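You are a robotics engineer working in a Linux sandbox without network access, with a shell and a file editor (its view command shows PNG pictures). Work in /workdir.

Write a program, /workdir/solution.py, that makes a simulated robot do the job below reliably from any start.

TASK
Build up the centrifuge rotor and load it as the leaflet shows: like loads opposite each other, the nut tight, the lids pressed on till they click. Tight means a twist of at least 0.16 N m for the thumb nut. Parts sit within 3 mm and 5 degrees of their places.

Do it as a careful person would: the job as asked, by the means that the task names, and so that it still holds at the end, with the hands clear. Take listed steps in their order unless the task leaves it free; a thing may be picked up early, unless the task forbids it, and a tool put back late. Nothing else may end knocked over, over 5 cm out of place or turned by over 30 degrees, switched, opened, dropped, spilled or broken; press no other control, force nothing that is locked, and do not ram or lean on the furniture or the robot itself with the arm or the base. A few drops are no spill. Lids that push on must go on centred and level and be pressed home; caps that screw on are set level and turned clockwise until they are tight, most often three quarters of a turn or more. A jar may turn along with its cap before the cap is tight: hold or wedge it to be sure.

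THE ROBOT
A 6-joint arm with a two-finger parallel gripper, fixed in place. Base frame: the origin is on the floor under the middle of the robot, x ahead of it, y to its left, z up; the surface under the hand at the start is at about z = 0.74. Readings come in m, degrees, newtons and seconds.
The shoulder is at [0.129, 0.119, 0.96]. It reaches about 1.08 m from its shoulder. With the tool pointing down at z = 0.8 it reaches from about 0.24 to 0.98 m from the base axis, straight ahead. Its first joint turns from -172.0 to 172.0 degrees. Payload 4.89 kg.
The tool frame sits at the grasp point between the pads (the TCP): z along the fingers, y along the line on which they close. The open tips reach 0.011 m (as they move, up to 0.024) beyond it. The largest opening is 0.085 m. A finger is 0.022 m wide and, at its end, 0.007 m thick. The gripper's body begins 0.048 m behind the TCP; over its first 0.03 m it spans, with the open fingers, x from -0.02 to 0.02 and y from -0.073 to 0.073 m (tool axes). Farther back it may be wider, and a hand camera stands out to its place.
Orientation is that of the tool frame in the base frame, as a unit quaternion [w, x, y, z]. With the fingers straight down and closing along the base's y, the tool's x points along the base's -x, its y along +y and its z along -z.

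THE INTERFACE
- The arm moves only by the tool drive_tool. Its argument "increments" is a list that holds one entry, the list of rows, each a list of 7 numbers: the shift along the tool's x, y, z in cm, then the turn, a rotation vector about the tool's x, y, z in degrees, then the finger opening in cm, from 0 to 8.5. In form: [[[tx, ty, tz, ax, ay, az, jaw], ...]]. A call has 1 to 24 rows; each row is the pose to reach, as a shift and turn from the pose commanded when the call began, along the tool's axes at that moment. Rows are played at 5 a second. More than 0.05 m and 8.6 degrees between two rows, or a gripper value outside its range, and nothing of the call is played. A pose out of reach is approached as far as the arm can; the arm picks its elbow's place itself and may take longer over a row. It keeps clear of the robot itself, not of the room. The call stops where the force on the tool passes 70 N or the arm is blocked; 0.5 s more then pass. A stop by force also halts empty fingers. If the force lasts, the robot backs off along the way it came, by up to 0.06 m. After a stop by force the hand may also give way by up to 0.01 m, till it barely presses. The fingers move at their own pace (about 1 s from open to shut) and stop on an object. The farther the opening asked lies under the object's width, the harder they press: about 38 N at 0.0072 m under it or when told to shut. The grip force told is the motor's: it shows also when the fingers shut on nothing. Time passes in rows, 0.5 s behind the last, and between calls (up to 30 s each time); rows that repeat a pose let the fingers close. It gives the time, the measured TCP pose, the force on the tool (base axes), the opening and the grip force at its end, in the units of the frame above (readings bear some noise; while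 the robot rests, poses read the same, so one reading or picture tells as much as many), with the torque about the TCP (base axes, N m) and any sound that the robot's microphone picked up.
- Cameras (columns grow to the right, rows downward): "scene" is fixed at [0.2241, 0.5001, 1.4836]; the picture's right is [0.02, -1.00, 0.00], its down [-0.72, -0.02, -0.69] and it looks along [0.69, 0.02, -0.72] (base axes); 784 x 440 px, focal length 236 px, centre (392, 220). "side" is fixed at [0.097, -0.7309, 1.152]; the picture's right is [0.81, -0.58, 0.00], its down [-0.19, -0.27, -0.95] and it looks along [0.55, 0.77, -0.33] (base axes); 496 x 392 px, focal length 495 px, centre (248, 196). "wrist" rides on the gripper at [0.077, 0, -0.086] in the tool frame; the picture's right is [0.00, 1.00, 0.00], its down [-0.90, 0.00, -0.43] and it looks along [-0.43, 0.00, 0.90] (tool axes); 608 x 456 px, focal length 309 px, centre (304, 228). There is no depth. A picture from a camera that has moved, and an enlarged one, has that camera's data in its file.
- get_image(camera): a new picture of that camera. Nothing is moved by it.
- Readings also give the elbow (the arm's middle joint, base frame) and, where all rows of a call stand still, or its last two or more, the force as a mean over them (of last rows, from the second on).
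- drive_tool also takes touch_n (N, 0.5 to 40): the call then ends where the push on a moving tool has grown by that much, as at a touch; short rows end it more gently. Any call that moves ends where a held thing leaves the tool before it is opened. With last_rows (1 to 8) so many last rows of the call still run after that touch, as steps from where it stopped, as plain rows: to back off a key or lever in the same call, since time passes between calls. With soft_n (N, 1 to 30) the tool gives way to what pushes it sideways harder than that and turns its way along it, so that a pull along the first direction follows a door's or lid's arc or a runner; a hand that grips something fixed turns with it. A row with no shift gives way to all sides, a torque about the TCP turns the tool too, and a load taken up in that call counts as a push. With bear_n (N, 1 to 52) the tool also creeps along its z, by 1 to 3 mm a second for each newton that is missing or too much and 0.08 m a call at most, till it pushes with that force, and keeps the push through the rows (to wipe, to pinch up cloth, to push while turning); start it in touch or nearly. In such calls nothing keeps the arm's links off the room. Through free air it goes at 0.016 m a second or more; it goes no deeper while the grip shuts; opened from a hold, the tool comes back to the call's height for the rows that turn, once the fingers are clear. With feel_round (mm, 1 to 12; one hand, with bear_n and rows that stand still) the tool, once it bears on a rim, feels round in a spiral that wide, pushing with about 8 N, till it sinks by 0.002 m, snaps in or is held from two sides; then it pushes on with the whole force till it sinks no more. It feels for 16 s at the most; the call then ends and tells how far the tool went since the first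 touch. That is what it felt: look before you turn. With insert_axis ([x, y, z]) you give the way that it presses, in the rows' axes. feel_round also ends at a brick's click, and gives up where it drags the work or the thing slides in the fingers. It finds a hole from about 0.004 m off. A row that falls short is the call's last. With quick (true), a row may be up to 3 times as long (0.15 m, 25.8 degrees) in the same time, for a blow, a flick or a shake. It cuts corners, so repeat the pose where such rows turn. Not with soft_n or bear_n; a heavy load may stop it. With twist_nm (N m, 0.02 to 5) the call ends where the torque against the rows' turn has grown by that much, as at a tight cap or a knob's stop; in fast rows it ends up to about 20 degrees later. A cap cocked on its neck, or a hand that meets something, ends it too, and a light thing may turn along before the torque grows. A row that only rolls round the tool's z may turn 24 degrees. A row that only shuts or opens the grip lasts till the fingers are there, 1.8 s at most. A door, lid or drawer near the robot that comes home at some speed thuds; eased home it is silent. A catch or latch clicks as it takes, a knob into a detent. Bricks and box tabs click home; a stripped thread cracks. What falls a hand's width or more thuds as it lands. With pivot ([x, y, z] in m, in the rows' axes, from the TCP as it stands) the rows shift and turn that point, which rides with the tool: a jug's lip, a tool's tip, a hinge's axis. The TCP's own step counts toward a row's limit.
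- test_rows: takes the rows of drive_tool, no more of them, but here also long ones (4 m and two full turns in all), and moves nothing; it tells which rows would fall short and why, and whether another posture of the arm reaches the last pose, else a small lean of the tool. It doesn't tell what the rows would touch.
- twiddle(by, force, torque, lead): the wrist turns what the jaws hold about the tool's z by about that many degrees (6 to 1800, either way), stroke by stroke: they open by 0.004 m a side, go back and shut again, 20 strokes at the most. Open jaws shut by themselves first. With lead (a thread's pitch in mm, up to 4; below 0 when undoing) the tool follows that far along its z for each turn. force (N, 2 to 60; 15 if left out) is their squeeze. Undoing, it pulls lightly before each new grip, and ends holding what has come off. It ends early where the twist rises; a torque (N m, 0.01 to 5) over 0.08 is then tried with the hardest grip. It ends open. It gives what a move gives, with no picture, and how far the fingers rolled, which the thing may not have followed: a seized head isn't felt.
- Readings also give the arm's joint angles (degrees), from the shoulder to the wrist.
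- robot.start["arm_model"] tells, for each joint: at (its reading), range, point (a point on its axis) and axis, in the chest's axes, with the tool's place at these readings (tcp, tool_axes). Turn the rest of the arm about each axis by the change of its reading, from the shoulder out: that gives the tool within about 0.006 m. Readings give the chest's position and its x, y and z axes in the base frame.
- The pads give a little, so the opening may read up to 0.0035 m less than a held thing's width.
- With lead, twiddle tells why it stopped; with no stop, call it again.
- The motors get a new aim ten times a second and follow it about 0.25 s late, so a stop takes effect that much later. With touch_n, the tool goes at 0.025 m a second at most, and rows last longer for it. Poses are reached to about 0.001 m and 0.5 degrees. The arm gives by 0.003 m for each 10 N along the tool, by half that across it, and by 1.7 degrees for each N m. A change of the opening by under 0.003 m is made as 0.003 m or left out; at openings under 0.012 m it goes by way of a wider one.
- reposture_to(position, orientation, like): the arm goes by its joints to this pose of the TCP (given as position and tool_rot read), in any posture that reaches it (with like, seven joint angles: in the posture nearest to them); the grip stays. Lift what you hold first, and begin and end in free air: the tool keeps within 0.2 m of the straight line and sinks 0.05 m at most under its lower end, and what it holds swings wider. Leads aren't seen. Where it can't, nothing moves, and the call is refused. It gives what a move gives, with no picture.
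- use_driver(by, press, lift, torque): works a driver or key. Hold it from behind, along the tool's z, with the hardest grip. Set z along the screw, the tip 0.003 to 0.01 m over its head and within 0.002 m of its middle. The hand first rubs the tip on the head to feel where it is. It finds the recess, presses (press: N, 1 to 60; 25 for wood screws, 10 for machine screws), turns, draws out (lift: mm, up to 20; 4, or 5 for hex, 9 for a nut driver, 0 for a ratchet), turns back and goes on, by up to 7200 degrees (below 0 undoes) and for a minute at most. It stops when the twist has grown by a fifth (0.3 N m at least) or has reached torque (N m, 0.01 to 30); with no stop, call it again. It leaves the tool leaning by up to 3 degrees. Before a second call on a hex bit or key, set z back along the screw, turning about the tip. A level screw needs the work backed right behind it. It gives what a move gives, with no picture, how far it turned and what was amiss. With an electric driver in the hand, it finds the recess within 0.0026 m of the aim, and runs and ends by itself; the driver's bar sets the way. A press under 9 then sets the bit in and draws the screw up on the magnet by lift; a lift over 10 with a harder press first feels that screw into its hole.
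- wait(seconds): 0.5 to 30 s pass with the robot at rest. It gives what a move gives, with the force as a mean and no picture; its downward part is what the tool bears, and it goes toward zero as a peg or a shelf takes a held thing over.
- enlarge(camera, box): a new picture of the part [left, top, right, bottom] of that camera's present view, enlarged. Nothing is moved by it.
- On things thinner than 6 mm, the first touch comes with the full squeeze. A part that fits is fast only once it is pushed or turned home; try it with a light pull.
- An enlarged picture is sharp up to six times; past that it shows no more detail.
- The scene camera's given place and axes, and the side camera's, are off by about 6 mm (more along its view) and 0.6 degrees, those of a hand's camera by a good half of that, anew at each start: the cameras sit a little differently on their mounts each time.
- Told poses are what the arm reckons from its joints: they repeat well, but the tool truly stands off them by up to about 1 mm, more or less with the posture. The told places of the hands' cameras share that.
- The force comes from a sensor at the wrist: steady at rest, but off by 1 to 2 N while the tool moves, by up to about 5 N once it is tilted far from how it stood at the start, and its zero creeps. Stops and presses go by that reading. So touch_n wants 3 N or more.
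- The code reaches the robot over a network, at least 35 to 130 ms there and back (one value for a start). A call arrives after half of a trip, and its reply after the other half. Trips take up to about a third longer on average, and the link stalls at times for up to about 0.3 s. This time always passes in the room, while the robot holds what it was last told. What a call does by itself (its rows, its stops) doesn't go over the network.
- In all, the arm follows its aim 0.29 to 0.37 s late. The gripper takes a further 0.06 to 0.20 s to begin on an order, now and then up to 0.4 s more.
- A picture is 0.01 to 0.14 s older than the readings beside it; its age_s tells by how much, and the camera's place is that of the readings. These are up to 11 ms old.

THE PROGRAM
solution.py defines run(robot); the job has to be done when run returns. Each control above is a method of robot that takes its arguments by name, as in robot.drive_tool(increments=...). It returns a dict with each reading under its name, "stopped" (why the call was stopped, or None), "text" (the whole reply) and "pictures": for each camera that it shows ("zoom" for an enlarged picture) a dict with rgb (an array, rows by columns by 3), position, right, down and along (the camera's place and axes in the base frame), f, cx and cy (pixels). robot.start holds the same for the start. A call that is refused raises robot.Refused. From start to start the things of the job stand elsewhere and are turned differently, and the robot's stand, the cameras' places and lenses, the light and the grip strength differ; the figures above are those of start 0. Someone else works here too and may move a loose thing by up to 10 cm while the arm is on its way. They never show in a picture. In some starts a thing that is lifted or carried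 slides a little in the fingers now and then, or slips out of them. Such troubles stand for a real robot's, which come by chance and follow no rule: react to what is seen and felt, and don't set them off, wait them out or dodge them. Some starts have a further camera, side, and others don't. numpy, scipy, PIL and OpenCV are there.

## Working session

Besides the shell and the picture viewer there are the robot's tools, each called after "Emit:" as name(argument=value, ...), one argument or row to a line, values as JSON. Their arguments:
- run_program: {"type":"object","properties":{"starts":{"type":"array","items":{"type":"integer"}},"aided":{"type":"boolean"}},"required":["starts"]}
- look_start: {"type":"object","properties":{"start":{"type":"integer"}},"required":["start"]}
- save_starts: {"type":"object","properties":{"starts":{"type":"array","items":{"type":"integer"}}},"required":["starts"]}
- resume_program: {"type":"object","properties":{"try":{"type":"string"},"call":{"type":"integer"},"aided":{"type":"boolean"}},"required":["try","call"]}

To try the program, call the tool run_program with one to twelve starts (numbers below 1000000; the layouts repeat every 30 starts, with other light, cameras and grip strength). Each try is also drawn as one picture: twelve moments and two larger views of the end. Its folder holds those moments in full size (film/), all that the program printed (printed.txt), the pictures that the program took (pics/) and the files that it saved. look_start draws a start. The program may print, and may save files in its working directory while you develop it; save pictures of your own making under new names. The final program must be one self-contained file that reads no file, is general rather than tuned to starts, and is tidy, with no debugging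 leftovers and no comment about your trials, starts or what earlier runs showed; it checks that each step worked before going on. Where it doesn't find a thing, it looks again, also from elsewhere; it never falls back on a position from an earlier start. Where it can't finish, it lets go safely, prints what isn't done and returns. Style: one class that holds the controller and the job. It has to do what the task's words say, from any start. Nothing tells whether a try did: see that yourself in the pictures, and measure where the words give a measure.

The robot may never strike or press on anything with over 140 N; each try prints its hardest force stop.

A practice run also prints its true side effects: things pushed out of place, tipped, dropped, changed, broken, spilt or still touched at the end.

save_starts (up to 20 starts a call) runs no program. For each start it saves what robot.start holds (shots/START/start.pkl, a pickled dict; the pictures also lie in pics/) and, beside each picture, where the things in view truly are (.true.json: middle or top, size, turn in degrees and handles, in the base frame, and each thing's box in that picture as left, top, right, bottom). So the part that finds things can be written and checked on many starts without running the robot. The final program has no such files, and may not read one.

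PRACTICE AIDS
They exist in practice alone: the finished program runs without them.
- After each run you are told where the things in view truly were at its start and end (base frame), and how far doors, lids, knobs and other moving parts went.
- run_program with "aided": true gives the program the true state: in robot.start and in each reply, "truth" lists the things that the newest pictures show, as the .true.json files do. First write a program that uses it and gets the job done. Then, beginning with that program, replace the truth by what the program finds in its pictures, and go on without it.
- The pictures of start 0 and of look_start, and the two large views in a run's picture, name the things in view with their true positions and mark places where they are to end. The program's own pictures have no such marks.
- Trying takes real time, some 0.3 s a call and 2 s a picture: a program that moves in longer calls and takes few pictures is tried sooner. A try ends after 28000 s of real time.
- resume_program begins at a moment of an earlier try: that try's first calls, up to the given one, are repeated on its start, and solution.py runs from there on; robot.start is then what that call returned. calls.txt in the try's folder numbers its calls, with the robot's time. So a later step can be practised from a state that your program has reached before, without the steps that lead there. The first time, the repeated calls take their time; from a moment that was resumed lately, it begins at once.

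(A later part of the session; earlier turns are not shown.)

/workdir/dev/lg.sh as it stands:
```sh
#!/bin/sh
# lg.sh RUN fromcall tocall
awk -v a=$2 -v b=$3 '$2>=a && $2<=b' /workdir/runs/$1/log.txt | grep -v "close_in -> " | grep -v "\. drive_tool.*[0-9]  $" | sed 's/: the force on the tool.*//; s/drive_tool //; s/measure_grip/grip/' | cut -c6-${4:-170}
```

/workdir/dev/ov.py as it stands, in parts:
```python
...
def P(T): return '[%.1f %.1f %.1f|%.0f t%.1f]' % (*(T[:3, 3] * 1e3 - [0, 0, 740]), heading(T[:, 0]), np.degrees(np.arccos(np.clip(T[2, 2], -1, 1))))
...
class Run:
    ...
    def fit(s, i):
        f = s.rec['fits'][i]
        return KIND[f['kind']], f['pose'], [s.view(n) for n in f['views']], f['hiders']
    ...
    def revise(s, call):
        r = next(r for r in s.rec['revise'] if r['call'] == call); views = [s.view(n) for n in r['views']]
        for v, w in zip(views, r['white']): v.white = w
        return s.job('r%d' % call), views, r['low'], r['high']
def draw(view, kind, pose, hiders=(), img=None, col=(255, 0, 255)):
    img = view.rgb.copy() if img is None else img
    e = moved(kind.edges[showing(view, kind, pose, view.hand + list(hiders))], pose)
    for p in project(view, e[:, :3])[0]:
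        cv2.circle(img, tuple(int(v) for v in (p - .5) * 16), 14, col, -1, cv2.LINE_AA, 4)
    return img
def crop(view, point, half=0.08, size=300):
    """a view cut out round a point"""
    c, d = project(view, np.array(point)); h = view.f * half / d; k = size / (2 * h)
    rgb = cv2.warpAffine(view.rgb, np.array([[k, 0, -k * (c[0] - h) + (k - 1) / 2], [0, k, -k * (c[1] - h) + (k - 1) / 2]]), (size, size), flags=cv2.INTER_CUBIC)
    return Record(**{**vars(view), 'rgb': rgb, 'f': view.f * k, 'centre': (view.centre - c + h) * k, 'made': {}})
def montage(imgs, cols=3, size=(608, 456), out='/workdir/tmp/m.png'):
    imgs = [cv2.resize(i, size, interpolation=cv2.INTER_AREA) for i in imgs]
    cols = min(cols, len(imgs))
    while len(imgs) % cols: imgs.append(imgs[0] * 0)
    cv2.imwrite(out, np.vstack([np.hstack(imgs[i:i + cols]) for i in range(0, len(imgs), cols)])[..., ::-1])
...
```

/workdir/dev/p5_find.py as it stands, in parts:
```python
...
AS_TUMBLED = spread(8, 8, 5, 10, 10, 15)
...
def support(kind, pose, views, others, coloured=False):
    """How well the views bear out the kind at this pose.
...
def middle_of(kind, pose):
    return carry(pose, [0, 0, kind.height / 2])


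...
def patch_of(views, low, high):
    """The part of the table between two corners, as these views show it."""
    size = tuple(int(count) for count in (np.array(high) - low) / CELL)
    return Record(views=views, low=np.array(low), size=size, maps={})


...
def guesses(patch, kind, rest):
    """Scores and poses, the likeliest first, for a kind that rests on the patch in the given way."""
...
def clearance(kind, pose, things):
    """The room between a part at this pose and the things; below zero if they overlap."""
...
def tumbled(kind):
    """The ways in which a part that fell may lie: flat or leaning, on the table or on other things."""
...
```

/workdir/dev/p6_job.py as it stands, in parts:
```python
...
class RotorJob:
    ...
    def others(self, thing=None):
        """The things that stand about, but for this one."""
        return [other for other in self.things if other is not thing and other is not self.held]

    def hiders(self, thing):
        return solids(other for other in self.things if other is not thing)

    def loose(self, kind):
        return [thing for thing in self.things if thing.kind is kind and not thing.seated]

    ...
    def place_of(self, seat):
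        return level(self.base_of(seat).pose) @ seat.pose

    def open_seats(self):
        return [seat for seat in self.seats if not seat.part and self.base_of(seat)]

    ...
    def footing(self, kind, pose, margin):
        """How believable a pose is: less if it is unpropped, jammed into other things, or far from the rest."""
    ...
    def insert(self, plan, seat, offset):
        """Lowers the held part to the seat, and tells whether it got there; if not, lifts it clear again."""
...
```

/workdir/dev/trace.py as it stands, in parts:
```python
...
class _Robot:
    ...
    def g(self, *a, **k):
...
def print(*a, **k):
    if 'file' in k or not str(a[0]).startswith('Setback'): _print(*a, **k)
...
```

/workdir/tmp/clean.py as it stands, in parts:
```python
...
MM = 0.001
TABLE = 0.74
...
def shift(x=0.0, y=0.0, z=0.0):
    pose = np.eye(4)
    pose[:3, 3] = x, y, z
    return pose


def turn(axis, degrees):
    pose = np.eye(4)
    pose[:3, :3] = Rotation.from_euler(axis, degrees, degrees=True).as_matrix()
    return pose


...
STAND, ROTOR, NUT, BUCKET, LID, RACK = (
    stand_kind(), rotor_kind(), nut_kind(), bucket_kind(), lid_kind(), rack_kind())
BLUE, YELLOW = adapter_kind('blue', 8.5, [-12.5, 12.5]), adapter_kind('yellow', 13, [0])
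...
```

View /workdir/tmp/m.png

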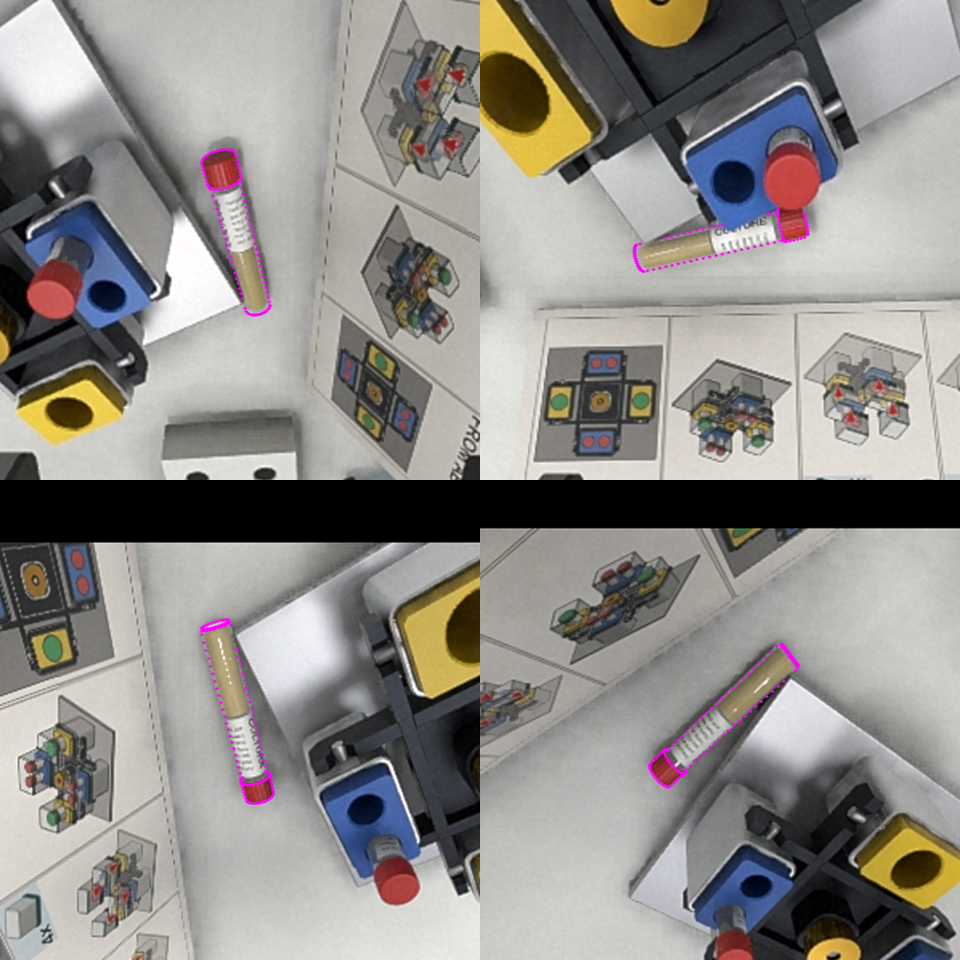

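```bash
cd /workdir; sh dev/lg.sh 026_start45 560 800 170 | grep -v "grip ->" | head -60; python - <<'E'
import sys; sys.path.insert(0,'dev')
from ov import *
r=Run('026_start45')
print([x['call'] for x in r.rec['revise']])
E
```

```text
 560     take -> width 32.8 clock 1147.0
 563      confirm -> bucket q0.81 [625.1 310.7 11.5|93 t0.0] (0.2 0.0 -0.0|-0.0 0.0 0.2) #130
 571      . drive 6 z 108.5 [-0.4, -0.1, 2.3] [0.03, 0.01, 0.03] 0.0328 stopped in row 5: F  
 572     insert -> False left 76.2
 574      confirm -> bucket q0.81 [625.7 310.6 11.5|92 t0.0] (-0.1 -0.6 -0.0|0.0 0.0 -0.2) #133
 582      . drive 6 z 108.6 [0.1, -0.8, 1.6] [0.11, 0.08, 0.04] 0.0328 stopped in row 6: F  
 582     insert -> True left 0.6
 585     confirm -> blue adapter q0.84 [625.2 311.6 15.1|92 t0.0] (1.0 0.4 0.0|-0.0 -0.0 -0.0) #136
 585     occupy -> seat err (1.0 0.4 0.0|-0.0 -0.0 -0.0)
 585  advance ======== yellow adapter 8 clock 1186.5
 586    plan -> cost 0.6 (hold 0.0 w33 take 0.0 o51 lean 0 leave 0.6 o41 lean 0) [852.2 -174.5 -0.0|154 t0.0]
 590      confirm -> yellow adapter q0.91 [852.1 -175.0 -0.0|-26 t0.0] (-0.1 -0.3 -0.0|-0.0 -0.0 0.0) #139
 594     take -> width 32.8 clock 1200.4
 596     !! CHAOS yellow adapter [574.4 216.4 149.9|13 t4.4]
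 596     !! load the yellow adapter was dropped clock 1206.1
 596  advance ======== yellow adapter 8 clock 1206.1
 596   search [0.577 0.217 0.926]
 610     confirm -> rotor q0.61 [559.4 308.0 45.7|93 t0.0] (0.4 0.2 -0.0|-0.0 0.0 0.3) #140
 610     add -> yellow adapter[536.3 193.3 16.5|45 t90.0] q0.65 r0.37
 610    revise -> missing []
 610  advance ======== yellow adapter 8 clock 1224.4
 610    plan -> none
 610    plan -> none
 611    plan -> cost 3.6 (hold 3.0 w51 take 0.6 o69 lean 0 leave 0.0 o65 lean 0) [536.3 193.3 16.5|45 t90.0]
 615     confirm -> yellow adapter q0.86 [536.2 193.2 16.5|-135 t90.0] (-0.2 0.0 -0.2|-0.0 0.1 0.0) #152
 619    take -> width 50.8 clock 1255.8
 625     . drive 4 z 33.5 [1.0, -0.1, 0.5] [-0.02, 0.08, 0.01] 0.0508 stopped in row 7: F  
 628     confirm -> yellow adapter q0.82 [646.1 -21.3 16.5|88 t90.0] (-0.0 0.1 0.3|0.0 0.2 0.0) #154
 628  advance ======== yellow adapter 8 clock 1271.9
 628    plan -> none
 628    plan -> none
 629    plan -> cost 2.0 (hold 2.0 w51 take 0.0 o69 lean 0 leave 0.0 o65 lean 0) [646.1 -21.3 16.5|88 t90.0]
 633     confirm -> yellow adapter q0.78 [646.0 -21.4 16.4|88 t90.0] (-0.3 0.1 0.2|0.0 0.2 -0.0) #159
 637    take -> width 51.2 clock 1294.1
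 642     . drive 4 z 30.0 [0.2, -1.1, 0.2] [0.2, 0.06, 0.01] 0.0512 stopped in row 7: F  
 645     confirm -> yellow adapter q0.81 [676.4 -53.0 16.5|85 t90.0] (-0.0 0.1 0.2|0.0 0.1 0.0) #161
 645  advance ======== yellow adapter 8 clock 1306.1
 645    plan -> none
 646    plan -> cost 10.0 (hold 2.0 w51 take 4.0 o69 lean 29 leave 4.0 o65 lean 59) [676.4 -53.0 16.5|85 t90.0]
 650     confirm -> yellow adapter q0.90 [676.9 -52.9 16.5|85 t90.0] (0.3 0.0 -0.2|-0.0 -0.0 -0.0) #164
 654    take -> width 51.2 clock 1326.6
 660     . drive 4 z 51.8 [0.3, 0.4, 3.9] [-0.34, -0.08, 0.05] 0.0512 stopped in row 8: F  
 663     confirm -> yellow adapter q0.94 [639.8 -170.4 0.0|15 t0.0] (-0.3 -0.1 0.0|-0.0 -0.0 0.0) #166
 663  advance ======== yellow adapter 8 clock 1344.1
 664    plan -> cost 0.6 (hold 0.0 w33 take 0.1 o51 lean 0 leave 0.6 o41 lean 0) [639.8 -170.4 0.0|15 t0.0]
 669      confirm -> yellow adapter q0.91 [639.5 -170.6 -0.0|15 t0.0] (-0.1 0.3 -0.0|0.0 -0.0 -0.0) #170
 673     take -> width 32.8 clock 1359.5
 675      confirm -> bucket q0.52 [562.6 242.5 11.5|3 t0.0] (0.4 0.0 -0.0|-0.0 0.0 -0.0) #171
 683      . drive 6 z 103.7 [0.1, -1.0, 1.0] [0.18, 0.0, 0.03] 0.0328 stopped in row 6: F  
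 683     insert -> True left 0.3
 686     confirm -> yellow adapter q0.92 [562.9 242.8 15.1|3 t0.0] (0.4 0.4 0.0|-0.0 -0.0 0.1) #174
 686     occupy -> seat err (0.4 0.4 0.0|-0.0 -0.0 0.1)
 686  advance ======== yellow adapter 9 clock 1379.4
 687    plan -> cost 0.6 (hold 0.0 w33 take 0.0 o51 lean 0 leave 0.6 o41 lean 0) [532.1 44.8 -0.0|-3 t0.0]
 689      confirm -> bottle q0.44 [595.6 95.9 -0.0|-6 t0.0] (-1.2 -0.4 0.0|0.0 0.0 -8.1) #176
 691      confirm -> yellow adapter q0.90 [532.1 44.9 -0.0|-3 t0.0] (0.1 0.3 -0.0|-0.0 -0.0 0.1) #177
 695     take -> width 32.8 clock 1391.2
 697     !! CHAOS yellow adapter [553.7 371.5 149.6|-1 t5.2]
 697     !! load the yellow adapter was dropped clock 1396.5
 697  advance ======== yellow adapter 9 clock 1396.5
[69, 168, 278, 485, 534, 610, 711, 729, 748, 766, 784, 803, 821, 839, 858]
```

```bash
cd /workdir; sh dev/lg.sh 026_start45 711 760 150 | grep -v "plan -> none" | head -30; python - <<'E'
import sys; sys.path.insert(0,'dev')
from ov import *
r=Run('026_start45')
job,views,low,high=r.revise(711)
j=r.job('a711')
t=j.loose(YELLOW)[0]
imgs=[draw(crop(v,middle_of(t.kind,t.pose),0.14,480),t.kind,t.pose,j.hiders(t)) for v in views]
montage(imgs,2,(480,480))
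print(P(t.pose), [ (x.kind.name,P(x.pose)) for x in j.things if not x.seated])
print(clearance(t.kind,t.pose,j.others(t)))
E
```

```text
 711     confirm -> rotor q0.60 [559.4 307.7 45.7|93 t0.0] (-0.3 0.1 0.0|0.0 -0.0 0.1) #178
 711     confirm -> tube q0.43 [715.2 136.5 5.0|22 t0.0] (0.1 -0.6 -0.0|-0.0 0.0 2.0) #180
 711     add -> yellow adapter[614.9 421.9 22.9|-94 t90.1] q0.71 r0.38
 711    revise -> missing []
 711  advance ======== yellow adapter 9 clock 1414.2
 714     . drive 4 z 66.8 [1.3, -0.4, 1.0] [0.11, 0.09, 0.02] 0.0043 stopped in row 12: F 
 715     !! drag the yellow adapter could not be gripped where it lay clock 1460.6
 715  advance ======== yellow adapter 9 clock 1460.6
 715   search [0.579 0.464 0.763]
 729     confirm -> rotor q0.60 [559.5 307.5 45.7|93 t0.0] (-0.2 -0.1 -0.0|-0.0 0.0 0.0) #181
 729     add -> yellow adapter[615.3 424.0 22.6|-93 t90.6] q0.69 r0.42
 729    revise -> missing []
 729  advance ======== yellow adapter 9 clock 1479.5
 733     . drive 4 z 66.6 [1.0, 0.2, 0.1] [0.03, 0.08, 0.01] 0.0032 stopped in row 11: F 
 734     !! drag the yellow adapter could not be gripped where it lay clock 1527.3
 734  advance ======== yellow adapter 9 clock 1527.3
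 734   search [0.579 0.466 0.762]
 748     confirm -> rotor q0.62 [559.5 307.6 45.7|93 t0.1] (0.1 -0.0 0.0|-0.0 -0.1 0.0) #182
 748     add -> yellow adapter[615.6 425.6 22.3|-91 t90.2] q0.69 r0.43
 748    revise -> missing []
 748  advance ======== yellow adapter 9 clock 1546.1
 751     . drive 4 z 66.4 [1.0, 0.4, 0.9] [0.0, 0.12, 0.0] 0.0043 stopped in row 12: F 
 752     !! drag the yellow adapter could not be gripped where it lay clock 1591.8
 752  advance ======== yellow adapter 9 clock 1591.8
 752   search [0.579 0.467 0.762]
[614.9 421.9 22.9|-94 t90.1] [('stand', '[560.1 304.9 -0.0|2 t0.1]'), ('rack', '[730.7 82.9 0.0|-102 t0.0]'), ('lid', '[772.6 -138.9 23.6|-90 t92.6]'), ('lid', '[435.0 -68.8 23.6|98 t92.6]'), ('lid', '[495.9 -230.5 23.6|-140 t92.6]'), ('bottle', '[595.6 95.9 -0.0|-6 t0.0]'), ('bottle', '[742.6 217.8 -0.0|34 t0.0]'), ('tube', '[755.8 77.3 5.0|3 t0.0]'), ('tube', '[704.7 88.1 5.0|-27 t0.0]'), ('tube', '[765.8 126.5 5.0|7 t0.0]'), ('tube', '[715.2 136.5 5.0|22 t0.0]'), ('lid', '[524.4 -136.3 23.6|141 t92.6]'), ('yellow adapter', '[614.9 421.9 22.9|-94 t90.1]')]
0.0015388911795856525
```

View /workdir/tmp/m.png

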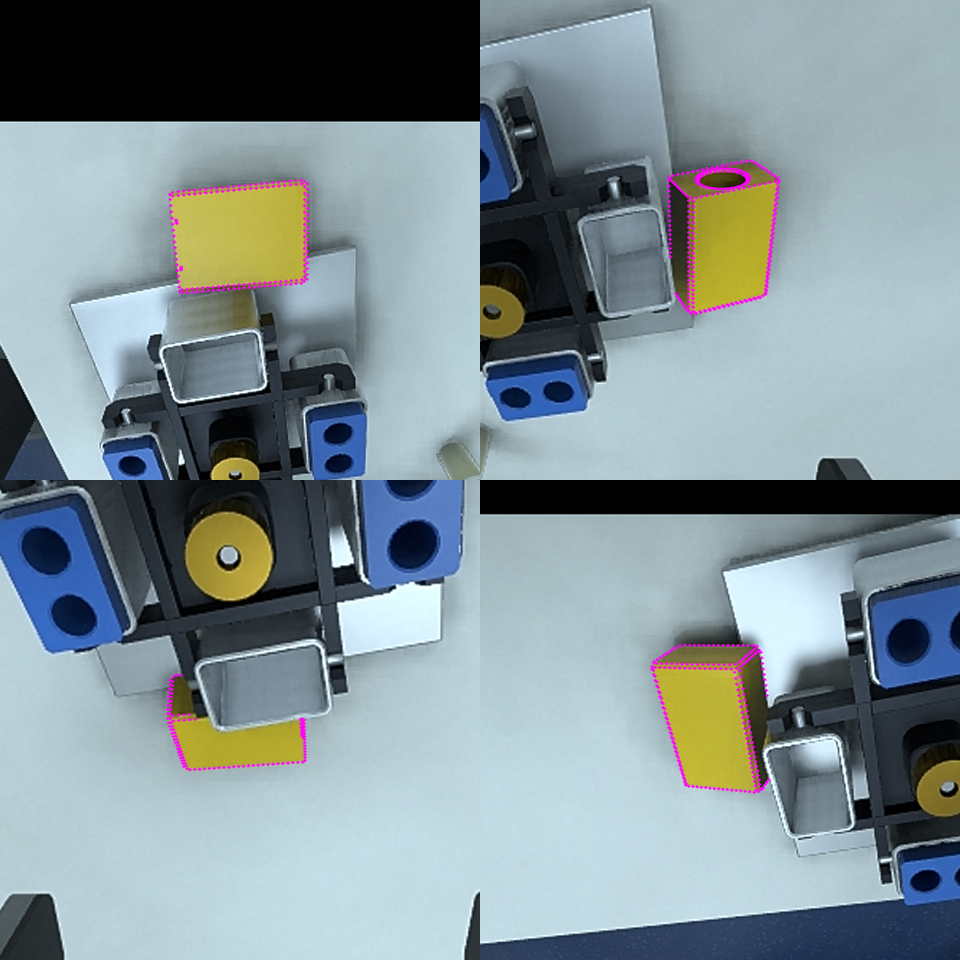

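```bash
cd /workdir; sh dev/lg.sh 026_start41 150 300 150 | grep -v "grip ->" | head -50; python tmp/tc4.py 026_start41:194
```

```text
 152      confirm -> bucket q0.82 [452.6 551.7 0.0|90 t0.0] (-0.6 0.1 0.0|-0.0 -0.0 -0.5) #28
 156     take -> width 40.1 clock 432.7
 158      confirm -> rotor q0.78 [544.0 129.8 45.9|84 t0.1] (-0.1 0.3 -0.0|-0.0 -0.0 0.0) #29
 166      . drive 6 z 91.5 [-0.8, 0.4, 1.0] [0.0, -0.09, 0.01] 0.0401 stopped in row 6: F  
 166     insert -> True left -0.1
 169     confirm -> bucket q0.82 [478.4 137.6 11.6|83 t0.1] (0.4 -0.1 0.0|-0.0 -0.0 -0.0) #32
 169     occupy -> seat err (0.4 -0.1 0.0|-0.0 -0.0 -0.0)
 169  advance ======== bucket 3 clock 452.2
 170    plan -> cost 1.6 (hold 1.0 w40 take 0.0 o58 lean 0 leave 0.6 o48 lean 0) [451.9 384.6 -0.0|58 t0.0]
 174      confirm -> bucket q0.81 [451.9 384.2 0.0|58 t0.0] (-0.2 -0.1 0.0|0.0 -0.0 -0.2) #34
 178     take -> width 40.1 clock 464.8
 180     !! CHAOS bucket [606.9 125.8 150.3|85 t0.6]
 180     !! load the bucket was dropped clock 469.5
 180  advance ======== bucket 3 clock 469.5
 180   search [0.607 0.125 0.923]
 194     confirm -> rotor q0.53 [544.2 129.3 45.9|83 t0.1] (-0.4 -0.3 -0.1|0.0 0.0 -0.7) #35
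 194    revise -> missing ['bucket']
 194    survey 
 259      confirm -> rotor q0.50 [544.6 129.3 45.9|83 t0.1] (0.1 -0.3 0.0|-0.0 -0.0 -0.0) #44
 259      confirm -> bucket q0.43 [621.3 354.2 0.0|84 t0.0] (-0.1 -0.3 0.0|0.0 -0.0 0.6) #56
 259      add -> bucket[722.2 -41.7 0.0|95 t0.0] q0.29 r0.09
 259     revise -> missing []
 259  advance ======== bucket 3 clock 574.9
 259    plan -> none
 260    plan -> cost 9.1 (hold 1.5 w58 take 6.6 o69 lean 15 leave 1.0 o72 lean 15) [722.2 -41.7 0.0|95 t0.0]
 263     confirm -> bucket q0.32 [729.4 -42.1 0.0|95 t0.0] (-1.0 -7.1 -0.0|0.0 -0.0 -0.1) #63
 265     confirm -> bucket q0.26 [723.0 -42.1 0.0|96 t0.0] (-0.5 -0.8 0.0|0.0 0.0 1.2) #64
 265     !! take the bucket is not where it was clock 614.1
 265  advance ======== bucket 3 clock 614.1
 265   search [ 0.722 -0.042  0.773]
 279     confirm -> rotor q0.39 [544.1 129.2 45.9|83 t0.1] (-0.2 0.5 0.0|0.0 -0.0 0.1) #65
 279     confirm -> bottle q0.34 [800.4 -157.0 -0.0|-8 t0.0] (0.5 0.1 -0.0|-0.0 0.0 -15.0) #68
 279    revise -> missing ['bucket']
 279    survey 
026_start41 194 102s missing ['bucket']
   gone []
   new  []
       bucket [478.3 138.2 75.4|83 t178.6] q0.42 r0.06 foot 0.00 [0.478 0.137 0.782]
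       bucket [410.0 -8.0 45.7|113 t85.6] q0.24 r0.02 foot 1.00 [ 0.417 -0.04   0.788]
       bucket [519.8 -73.4 156.5|6 t173.3] q0.25 r0.02 foot 0.60 [ 0.522 -0.077  0.864]
       bucket [573.1 -57.6 139.9|68 t92.0] q0.23 r0.01 foot 1.00 [ 0.54  -0.058  0.879]
```

View /workdir/tmp/m_026_start41_194.png

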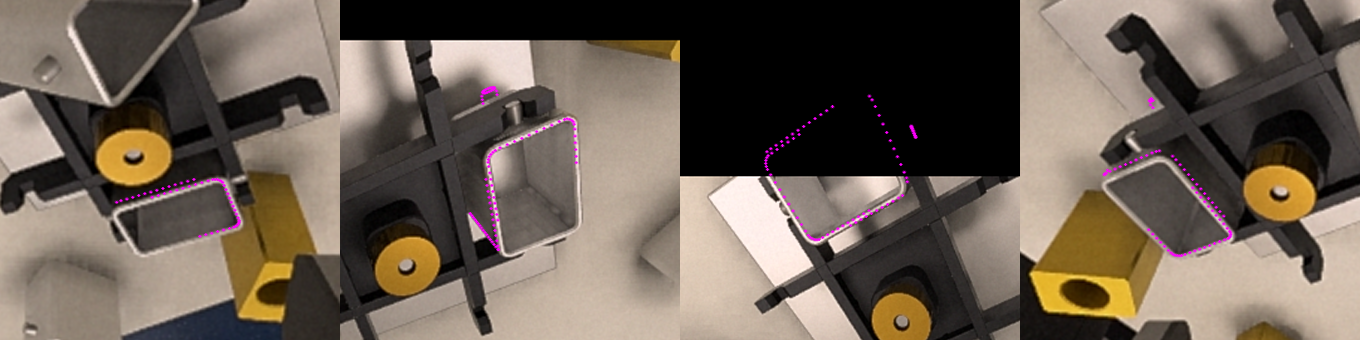

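```bash
cd /workdir; python - <<'E'
import sys; sys.path.insert(0,'dev')
from ov import *
imgs=[]
for name,call,p in (('026_start41',194,(.609,.119,.822)),('026_start43',287,(.522,.264,.822))):
    r=Run(name)
    job,views,low,high=r.revise(call)
    imgs+=[crop(v,p,0.1,400).rgb for v in views]
montage(imgs,4,(400,400))
E
```

```text
(no output)
```

View /workdir/tmp/m.png

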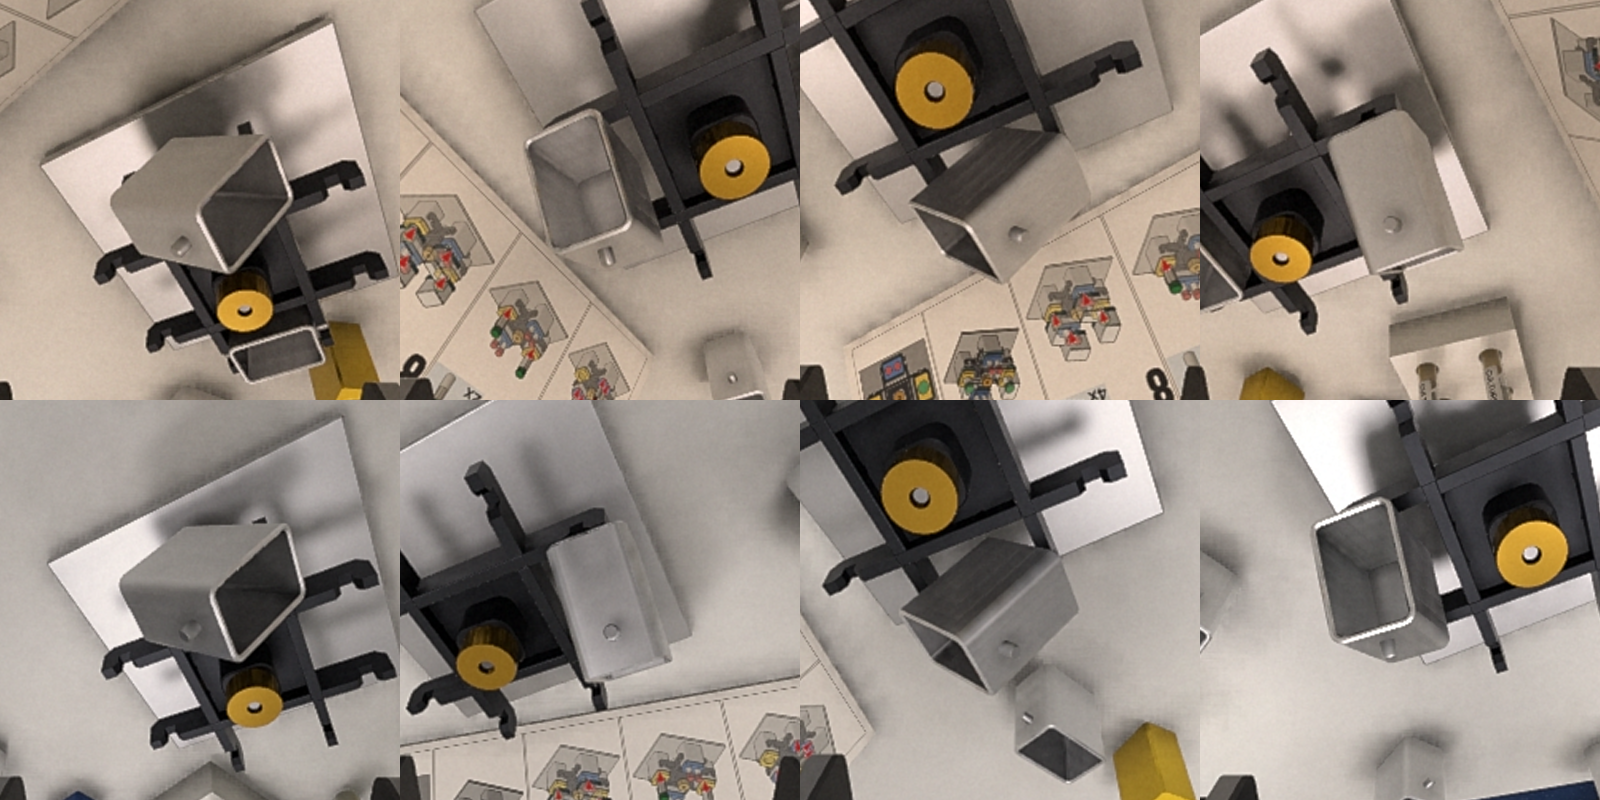

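```bash
cd /workdir; cat > tmp/pb.py <<'E'
import sys; sys.path.insert(0,'dev')
from ov import *
imgs=[]
for name,call,p in (('026_start41',194,(.609,.119,.822)),('026_start43',287,(.522,.264,.822))):
    r=Run(name)
    job,views,low,high=r.revise(call)
    seat=min((s for s in job.open_seats() if s.kind is BUCKET),key=lambda s:np.linalg.norm(job.place_of(s)[:2,3]-p[:2]))
    H=job.hiders(None); res=[]
    for a in (-45,-35,-25,25,35,45):
        T=job.place_of(seat).copy(); T[:3,3]=p
        T=T@turn('y',a)@shift(z=-BUCKET.height/2)
        T=fit(BUCKET,T,views,H,AS_TUMBLED,reaches=(8,6,5,4,3,2,1.5))
        res.append(support(BUCKET,T,views,H,True))
    b=max(res,key=lambda f:f.rating)
    print(P(b.pose),b.share,b.rating,job.footing(BUCKET,b.pose,3*MM),middle_of(BUCKET,b.pose))
    imgs+=[draw(crop(v,p,0.1,400),BUCKET,b.pose,H) for v in views]
    patch=patch_of(views,low,high)
    t0=time.process_time()
    G=sorted([g for rest in tumbled(BUCKET) for g in guesses(patch,BUCKET,rest)],key=lambda g:-g[0])
    print(len(G),len(tumbled(BUCKET)),time.process_time()-t0,[round(float(G[i][0]),2) for i in (0,10,100,300,1000,3000)])
    n=0
    for i,(s,T) in enumerate(G):
        d=np.linalg.norm(middle_of(BUCKET,T)-middle_of(BUCKET,b.pose)); ang=np.degrees(np.arccos(T[:3,2]@b.pose[:3,2]))
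        if d<0.025 and ang<25 and n<8:
            n+=1
            F=fit(BUCKET,T,views,H,AS_TUMBLED,reaches=(8,6,5,4,3,2,1.5)); s2=support(BUCKET,F,views,H,True)
            print('  ',i,'%.2f d %.0f ang %.0f'%(s,d*1e3,ang),P(T),'foot',job.footing(BUCKET,T,12*MM),'-> %.2f'%s2.share)
montage(imgs,4,(400,400))
E
python tmp/pb.py
```

```text
[612.5 144.0 60.0|-97 t48.5] 0.5780237825021927 0.2935084105706764 1.0 [0.60918218 0.11940548 0.82199851]
28761 511 50.989363704 [0.47, 0.4, 0.31, 0.27, 0.23, 0.19]
   8616 0.15 d 13 ang 7 [615.9 140.1 69.4|90 t45.0] foot 1.0 -> 0.17
   8896 0.15 d 9 ang 12 [613.7 151.1 74.1|82 t60.0] foot 1.0 -> 0.51
   10045 0.15 d 11 ang 3 [622.0 142.9 63.0|-8 t45.0] foot 1.0 -> 0.30
   13123 0.14 d 17 ang 7 [612.9 137.1 43.0|0 t45.0] foot 1.0 -> 0.20
   15864 0.13 d 8 ang 17 [606.1 148.1 57.2|58 t60.0] foot 1.0 -> 0.17
   16937 0.13 d 14 ang 18 [621.3 127.1 59.2|-8 t30.0] foot 1.0 -> 0.17
   18200 0.13 d 15 ang 19 [621.9 142.3 59.2|0 t30.0] foot 1.0 -> 0.15
   19535 0.12 d 9 ang 13 [615.9 154.3 66.3|0 t60.0] foot 1.0 -> 0.19
[504.5 266.0 59.0|4 t45.6] 0.4102848757466477 0.16614225547707367 1.0 [0.52805793 0.26865325 0.82222384]
28072 511 53.786759632000006 [0.52, 0.44, 0.35, 0.31, 0.26, 0.21]
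   7470 0.17 d 12 ang 15 [498.3 266.1 54.1|180 t60.0] foot 1.0 -> 0.26
   10153 0.16 d 11 ang 1 [503.7 269.0 69.4|-172 t45.0] foot 1.0 -> 0.44
   10800 0.15 d 9 ang 14 [498.6 265.3 74.1|-173 t60.0] foot 1.0 -> 0.35
   10959 0.15 d 11 ang 17 [509.7 248.3 52.1|171 t45.0] foot 1.0 -> 0.30
   14772 0.14 d 19 ang 2 [509.9 274.1 43.0|100 t45.0] foot 1.0 -> 0.20
   16890 0.13 d 11 ang 22 [496.3 282.6 57.2|-155 t60.0] foot 1.0 -> 0.19
   16974 0.13 d 11 ang 3 [500.5 277.3 63.0|92 t45.0] foot 1.0 -> 0.28
   19134 0.13 d 15 ang 24 [505.2 245.7 77.2|170 t60.0] foot 1.0 -> 0.23
```

View /workdir/tmp/m.png

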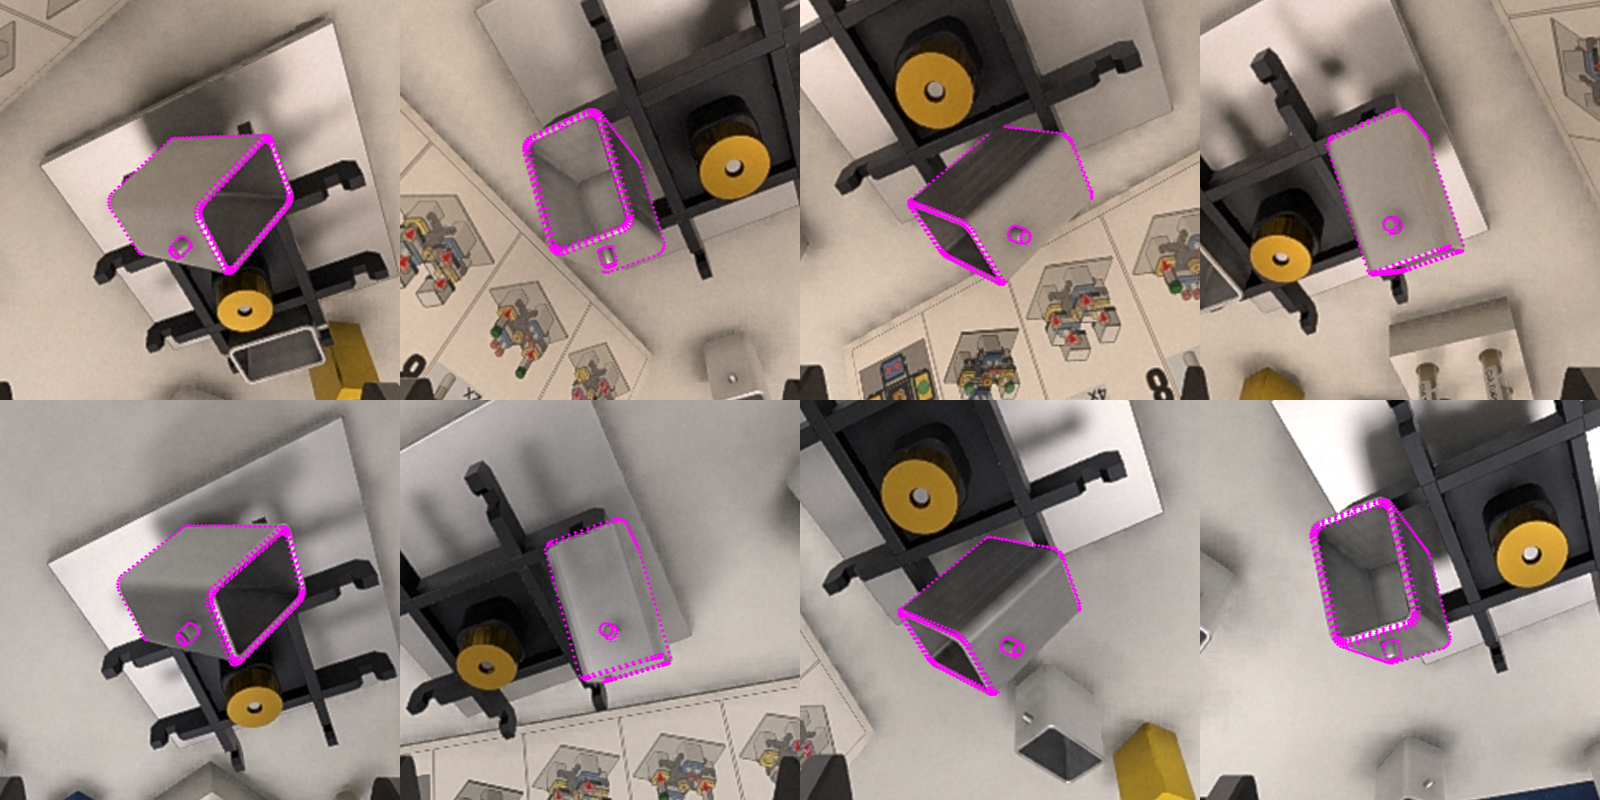

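```bash
cd /workdir; cat > tmp/pb2.py <<'E'
import sys; sys.path.insert(0,'dev')
from ov import *
for name,call,p in (('026_start41',194,(.609,.119,.822)),('026_start43',287,(.522,.264,.822))):
    r=Run(name)
    job,views,low,high=r.revise(call)
    seat=min((s for s in job.open_seats() if s.kind is BUCKET),key=lambda s:np.linalg.norm(job.place_of(s)[:2,3]-p[:2]))
    H=job.hiders(None); res=[]
    for a in (-55,-45,-35,35,45,55):
        T=job.place_of(seat).copy(); T[:3,3]=p
        T=T@turn('y',a)@shift(z=-BUCKET.height/2)
        T=fit(BUCKET,T,views,H,AS_TUMBLED,reaches=(8,6,5,4,3,2,1.5)); T=fit(BUCKET,T,views,H,AS_TUMBLED,reaches=(8,6,5,4,3,2,1.5))
        res.append(support(BUCKET,T,views,H,True))
    b=max(res,key=lambda f:f.rating); print(b.share,P(b.pose))
    patch=patch_of(views,low,high); m=middle_of(BUCKET,b.pose)
    for dz in (0,3,6,10):
      for da in (0,7):
        rest=shift(-m[0],-m[1],-TABLE+dz*MM)@b.pose@shift(z=.033)@turn('y',da)@shift(z=-.033)
        G=list(guesses(patch,BUCKET,rest))
        print(dz,da,[(i,round(float(s),2)) for i,(s,T) in enumerate(G) if np.linalg.norm(middle_of(BUCKET,T)[:2]-m[:2])<0.01], round(float(G[0][0]),2))
E
python tmp/pb2.py; cat dev/p3_view.py
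```

```text
0.5617685754139273 [612.6 144.1 60.1|-97 t49.0]
0 0 [(1, 0.22)] 0.24
0 7 [(2, 0.21)] 0.25
3 0 [(2, 0.22)] 0.23
3 7 [(0, 0.22)] 0.22
6 0 [(0, 0.2)] 0.2
6 7 [(4, 0.19)] 0.22
10 0 [(28, 0.13)] 0.2
10 7 [(33, 0.12)] 0.21
0.6120180572251891 [504.6 266.0 59.5|3 t47.0]
0 0 [(2, 0.24)] 0.25
0 7 [(9, 0.19)] 0.33
3 0 [(6, 0.21)] 0.29
3 7 [(16, 0.17)] 0.3
6 0 [(8, 0.19)] 0.26
6 7 [(13, 0.18)] 0.33
10 0 [] 0.32
10 7 [(58, 0.12)] 0.29

# ---------------------------------------------------------------- pictures

def camera_pose(picture):
    pose = shift(*picture['position'])
    pose[:3, :3] = Rotation.from_matrix(np.c_[picture['right'], picture['down'], picture['along']]).as_matrix()
    return pose


def project(view, points):
    local = carry(inverse(view.pose), points)
    depth = np.maximum(local[..., 2], 1e-3)
    return view.f * local[..., :2] / depth[..., None] + view.centre, depth


def rays(view, pixels):
    flat = (np.asarray(pixels, float) - view.centre) / view.f
    return np.concatenate([flat, np.ones(flat.shape[:-1] + (1,))], -1) @ view.pose[:3, :3].T


def softened(view, sigma):
    grade = max(-1, int(round(2 * np.log2(sigma))))
    if grade not in view.made:
        view.made[grade] = cv2.GaussianBlur(view.rgb * np.uint16(64), (0, 0), 2 ** (grade / 2))
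    return view.made[grade]


def read(image, pixels):
    pixels = (pixels - 0.5).astype(np.float32)
    return cv2.remap(image, pixels[..., 0], pixels[..., 1], cv2.INTER_LINEAR,
                     borderMode=cv2.BORDER_REPLICATE)


def in_frame(view, pixels, margin=3):
    return ((pixels > margin) & (pixels < np.array(view.rgb.shape[1::-1]) - margin)).all(-1)


def showing(view, shape, pose, others=()):
    """Indices of the shape's edge samples that the view should show."""
    edges = shape.edges
    middle, depth = project(view, carry(pose, [0, 0, shape.height / 2]))
    if not in_frame(view, middle, -2 * view.f * np.hypot(shape.radius, shape.height / 2) / depth):
        return np.zeros(0, int)
    eye = carry(inverse(pose), view.pose[:3, 3])
    sight = unit(eye - edges[:, :3])
    one, other = dot(sight, edges[:, 6:9]), dot(sight, edges[:, 9:12])
    outline = one * other < 0
    crease = (edges[:, 12] > 0) & (np.minimum(one, other) > 0)
    end_on = np.abs(dot(sight, edges[:, 3:6])) > 0.97
    index = np.flatnonzero((outline | crease) & ~end_on)
    index = index[in_frame(view, project(view, carry(pose, edges[index, :3]))[0])]
    index = index[~behind(edges[index, :3], eye, shape.solid)]
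    return index[~behind(carry(pose, edges[index, :3]), view.pose[:3, 3], others, 0.7 * MM)]


def match_edges(view, edges, reach):
    """Looks across each edge sample, as far as reach (m), for a step in the picture.

    Gives the pixels, their normals, the step's offset along them, its weight, and the
    metres to a pixel.
    """
    pixels, depth = project(view, edges[:, :3])
    along = unit(project(view, edges[:, :3] + 1e-4 * edges[:, 3:6])[0] - pixels)
    across = along[:, ::-1] * [1, -1]
    scale = depth / view.f
    span = max(reach / np.median(scale), 2.0)
    step = max(span / 7, 0.6)
    offsets = np.arange(-10, 11) * step
    image = softened(view, max(0.8 * step, 0.8))
    line = pixels[:, None] + offsets[:, None] * across[:, None]
    tracks = [read(image, line + k * 2 * step * along[:, None]) * (1.8 / view.white.mean()) for k in (-1, 0, 1)]
    profile = sum(tracks) / 3
    change, drift = profile[:, 2:] - profile[:, :-2], (tracks[2] - tracks[0])[:, 2:-2]
    slope = np.sqrt(dot(change, change))
    faint = 1.5 + np.percentile(slope, 25)
    before, middle, after = slope[:, :-2], slope[:, 1:-1], slope[:, 2:]
    peak = (middle >= before) & (middle > after)
    place = offsets[2:-2] + step * 0.5 * (before - after) / np.minimum(before - 2 * middle + after, -1e-6)
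    strength = peak * middle ** 2 / (middle ** 2 + faint ** 2 + 1.5 * dot(drift, drift))
    best = (strength * middle ** 0.3 * np.exp(-np.minimum((place / span) ** 2, 9))).argmax(1)
    rows = np.arange(len(best))
    weight = strength[rows, best]
    return pixels, across, np.where(weight > 0, place[rows, best], span), weight, scale
```

```bash
cd /workdir; sh dev/lg.sh 026_start43 70 215 150 | grep -v "grip ->\|plan -> none" | head -60; python tmp/tc4.py 026_start43:95
```

```text
  70    calibrate -> [ 77.78  -3.45 -87.41] (-3.4 -1.7 -0.3|-0.1 -0.0 -0.0)
  70    revise -> rac[474.5 -33.1 0.0|-60 t0.0] sta[536.7 199.4 -0.0|10 t0.0] rot[620.4 577.6 0.0|9 t0.0] blu[333.5 26.4 0.0|28 t0.0] lid[324.0 -
  70  advance ======== rotor 0 clock 86.9
  71    plan -> cost 0.0 (hold 0.0 w32 take 0.0 o43 lean 0 leave 0.0 o40 lean 0) [620.4 577.6 0.0|9 t0.0]
  75      confirm -> rotor q0.78 [620.1 577.3 -0.0|99 t0.0] (0.1 0.0 -0.0|-0.0 -0.0 -0.0) #1
  79     take -> width 32.0 clock 132.2
  81     !! CHAOS rotor [535.6 200.1 150.6|104 t5.0]
  81     !! load the rotor was dropped clock 137.8
  81  advance ======== rotor 0 clock 137.8
  81   search [0.537 0.2   0.909]
  95     confirm -> stand q0.30 [536.6 199.6 -0.0|10 t0.0] (-0.0 0.2 -0.0|0.0 -0.0 0.2) #3
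  95     add -> rotor[534.0 204.7 98.2|-16 t168.1] q0.52 r0.95
  95    revise -> missing []
  95  advance ======== rotor 0 clock 156.5
  96    plan -> cost 0.3 (hold 0.0 w33 take 0.3 o51 lean 0 leave 0.0 o47 lean 0) [384.1 180.7 0.0|2 t0.0]
 101     confirm -> yellow adapter q0.91 [384.1 180.9 -0.0|2 t0.0] (-0.1 0.2 -0.0|0.0 -0.0 -0.0) #15
 105    take -> width 33.1 clock 202.1
 110     . drive 4 z 87.5 [-0.1, 0.3, -0.1] [-0.06, -0.02, 0.0] 0.0328 stopped in row 7: F  
 113     confirm -> yellow adapter q0.89 [460.4 489.6 -0.0|47 t0.0] (-0.1 -0.2 -0.0|0.0 -0.0 0.2) #17
 113  advance ======== rotor 0 clock 215.8
 116     . drive 4 z 139.1 [-0.2, 0.1, 0.4] [-0.03, -0.03, 0.0] 0.0043 stopped in row 6: F  
 117     !! drag the rotor could not be gripped where it lay clock 228.0
 117  advance ======== rotor 0 clock 228.0
 117   search [0.555 0.236 0.821]
 131     confirm -> stand q0.29 [536.8 199.1 -0.0|10 t0.0] (0.1 -0.3 -0.0|0.0 -0.0 0.1) #24
 131     add -> rotor[533.6 204.7 98.1|-14 t167.6] q0.53 r0.98
 131    revise -> missing []
 131  advance ======== rotor 0 clock 247.4
 135     . drive 4 z 139.4 [0.2, -0.1, 0.4] [0.02, -0.05, 0.0] 0.0032 stopped in row 6: F  
 136     !! drag the rotor could not be gripped where it lay clock 291.7
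 136  advance ======== rotor 0 clock 291.7
 136   search [0.535 0.241 0.821]
 150     confirm -> stand q0.28 [536.8 199.1 -0.0|10 t0.0] (0.1 -0.3 -0.0|-0.0 -0.0 -0.1) #30
 150     add -> rotor[533.6 204.6 98.0|-13 t168.0] q0.51 r0.99
 150    revise -> missing []
 150  advance ======== rotor 0 clock 311.2
 153     . drive 4 z 139.7 [-0.3, 0.2, 0.1] [0.0, -0.07, 0.0] 0.004 stopped in row 6: F  
 154     !! drag the rotor could not be gripped where it lay clock 354.2
 154  advance ======== rotor 0 clock 354.2
 154   search [0.535 0.241 0.82 ]
 168     confirm -> stand q0.31 [536.9 199.1 -0.0|10 t0.0] (0.2 -0.3 -0.0|-0.0 -0.0 -0.0) #36
 168     add -> rotor[533.6 204.7 98.0|-12 t167.8] q0.54 r1.04
 168    revise -> missing []
 168  advance ======== rotor 0 clock 371.6
 172     . drive 4 z 139.4 [-0.1, -0.4, 0.8] [0.06, -0.11, -0.01] 0.0043 stopped in row 6: F  
 173     !! drag the rotor could not be gripped where it lay clock 415.7
 173  advance ======== rotor 0 clock 415.7
 173   search [0.535 0.241 0.82 ]
 187     confirm -> stand q0.28 [536.9 199.2 -0.0|10 t0.0] (0.2 -0.3 -0.0|-0.0 -0.0 0.2) #42
 187     add -> rotor[533.3 204.6 97.9|-9 t167.5] q0.53 r0.98
 187    revise -> missing []
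 187  advance ======== rotor 0 clock 434.9
 191     . drive 4 z 139.4 [0.0, -0.5, 0.3] [0.07, -0.05, -0.02] 0.004 stopped in row 6: F  
 192     !! drag the rotor could not be gripped where it lay clock 479.2
 192  advance ======== rotor 0 clock 479.2
 192   search [0.535 0.241 0.82 ]
 206     confirm -> stand q0.35 [536.7 199.2 -0.0|10 t0.0] (0.0 -0.2 -0.0|-0.0 -0.0 -0.0) #48
 206     add -> rotor[536.1 199.4 45.7|8 t0.1]
 206     occupy -> seat err (-0.5 0.1 -0.3|0.1 0.0 -2.3)
 206    revise -> missing []
026_start43 95 84s missing []
   gone []
   new  ['rotor[534.0 204.7 98.2|-16 t168.1] q0.52 r0.95']
       rotor [534.0 204.7 98.2|-16 t168.1] q0.52 r0.95 foot 0.60 [0.535 0.201 0.821]
       rotor [535.3 201.3 71.9|74 t5.2] q0.24 r0.15 foot 0.60 [0.535 0.203 0.83 ]
       rotor [539.0 196.9 71.6|-108 t26.4] q0.18 r-0.07 foot 0.60 [0.533 0.203 0.828]
       rotor [538.2 209.9 107.7|-16 t149.8] q0.16 r-0.13 foot 0.60 [0.536 0.201 0.832]
       stand [536.7 199.9 -0.0|10 t0.0] q0.30 r0.21 foot 0.00 [0.537 0.2   0.787]
       stand [533.7 218.4 -0.0|10 t0.0] q0.17 r-0.07 foot 0.00 [0.534 0.218 0.787]
       stand [560.8 203.9 -0.0|11 t0.0] q0.17 r-0.07 foot 0.00 [0.561 0.204 0.787]
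       stand [530.1 239.4 -0.0|10 t0.0] q0.16 r-0.09 foot 0.00 [0.53  0.239 0.787]
```

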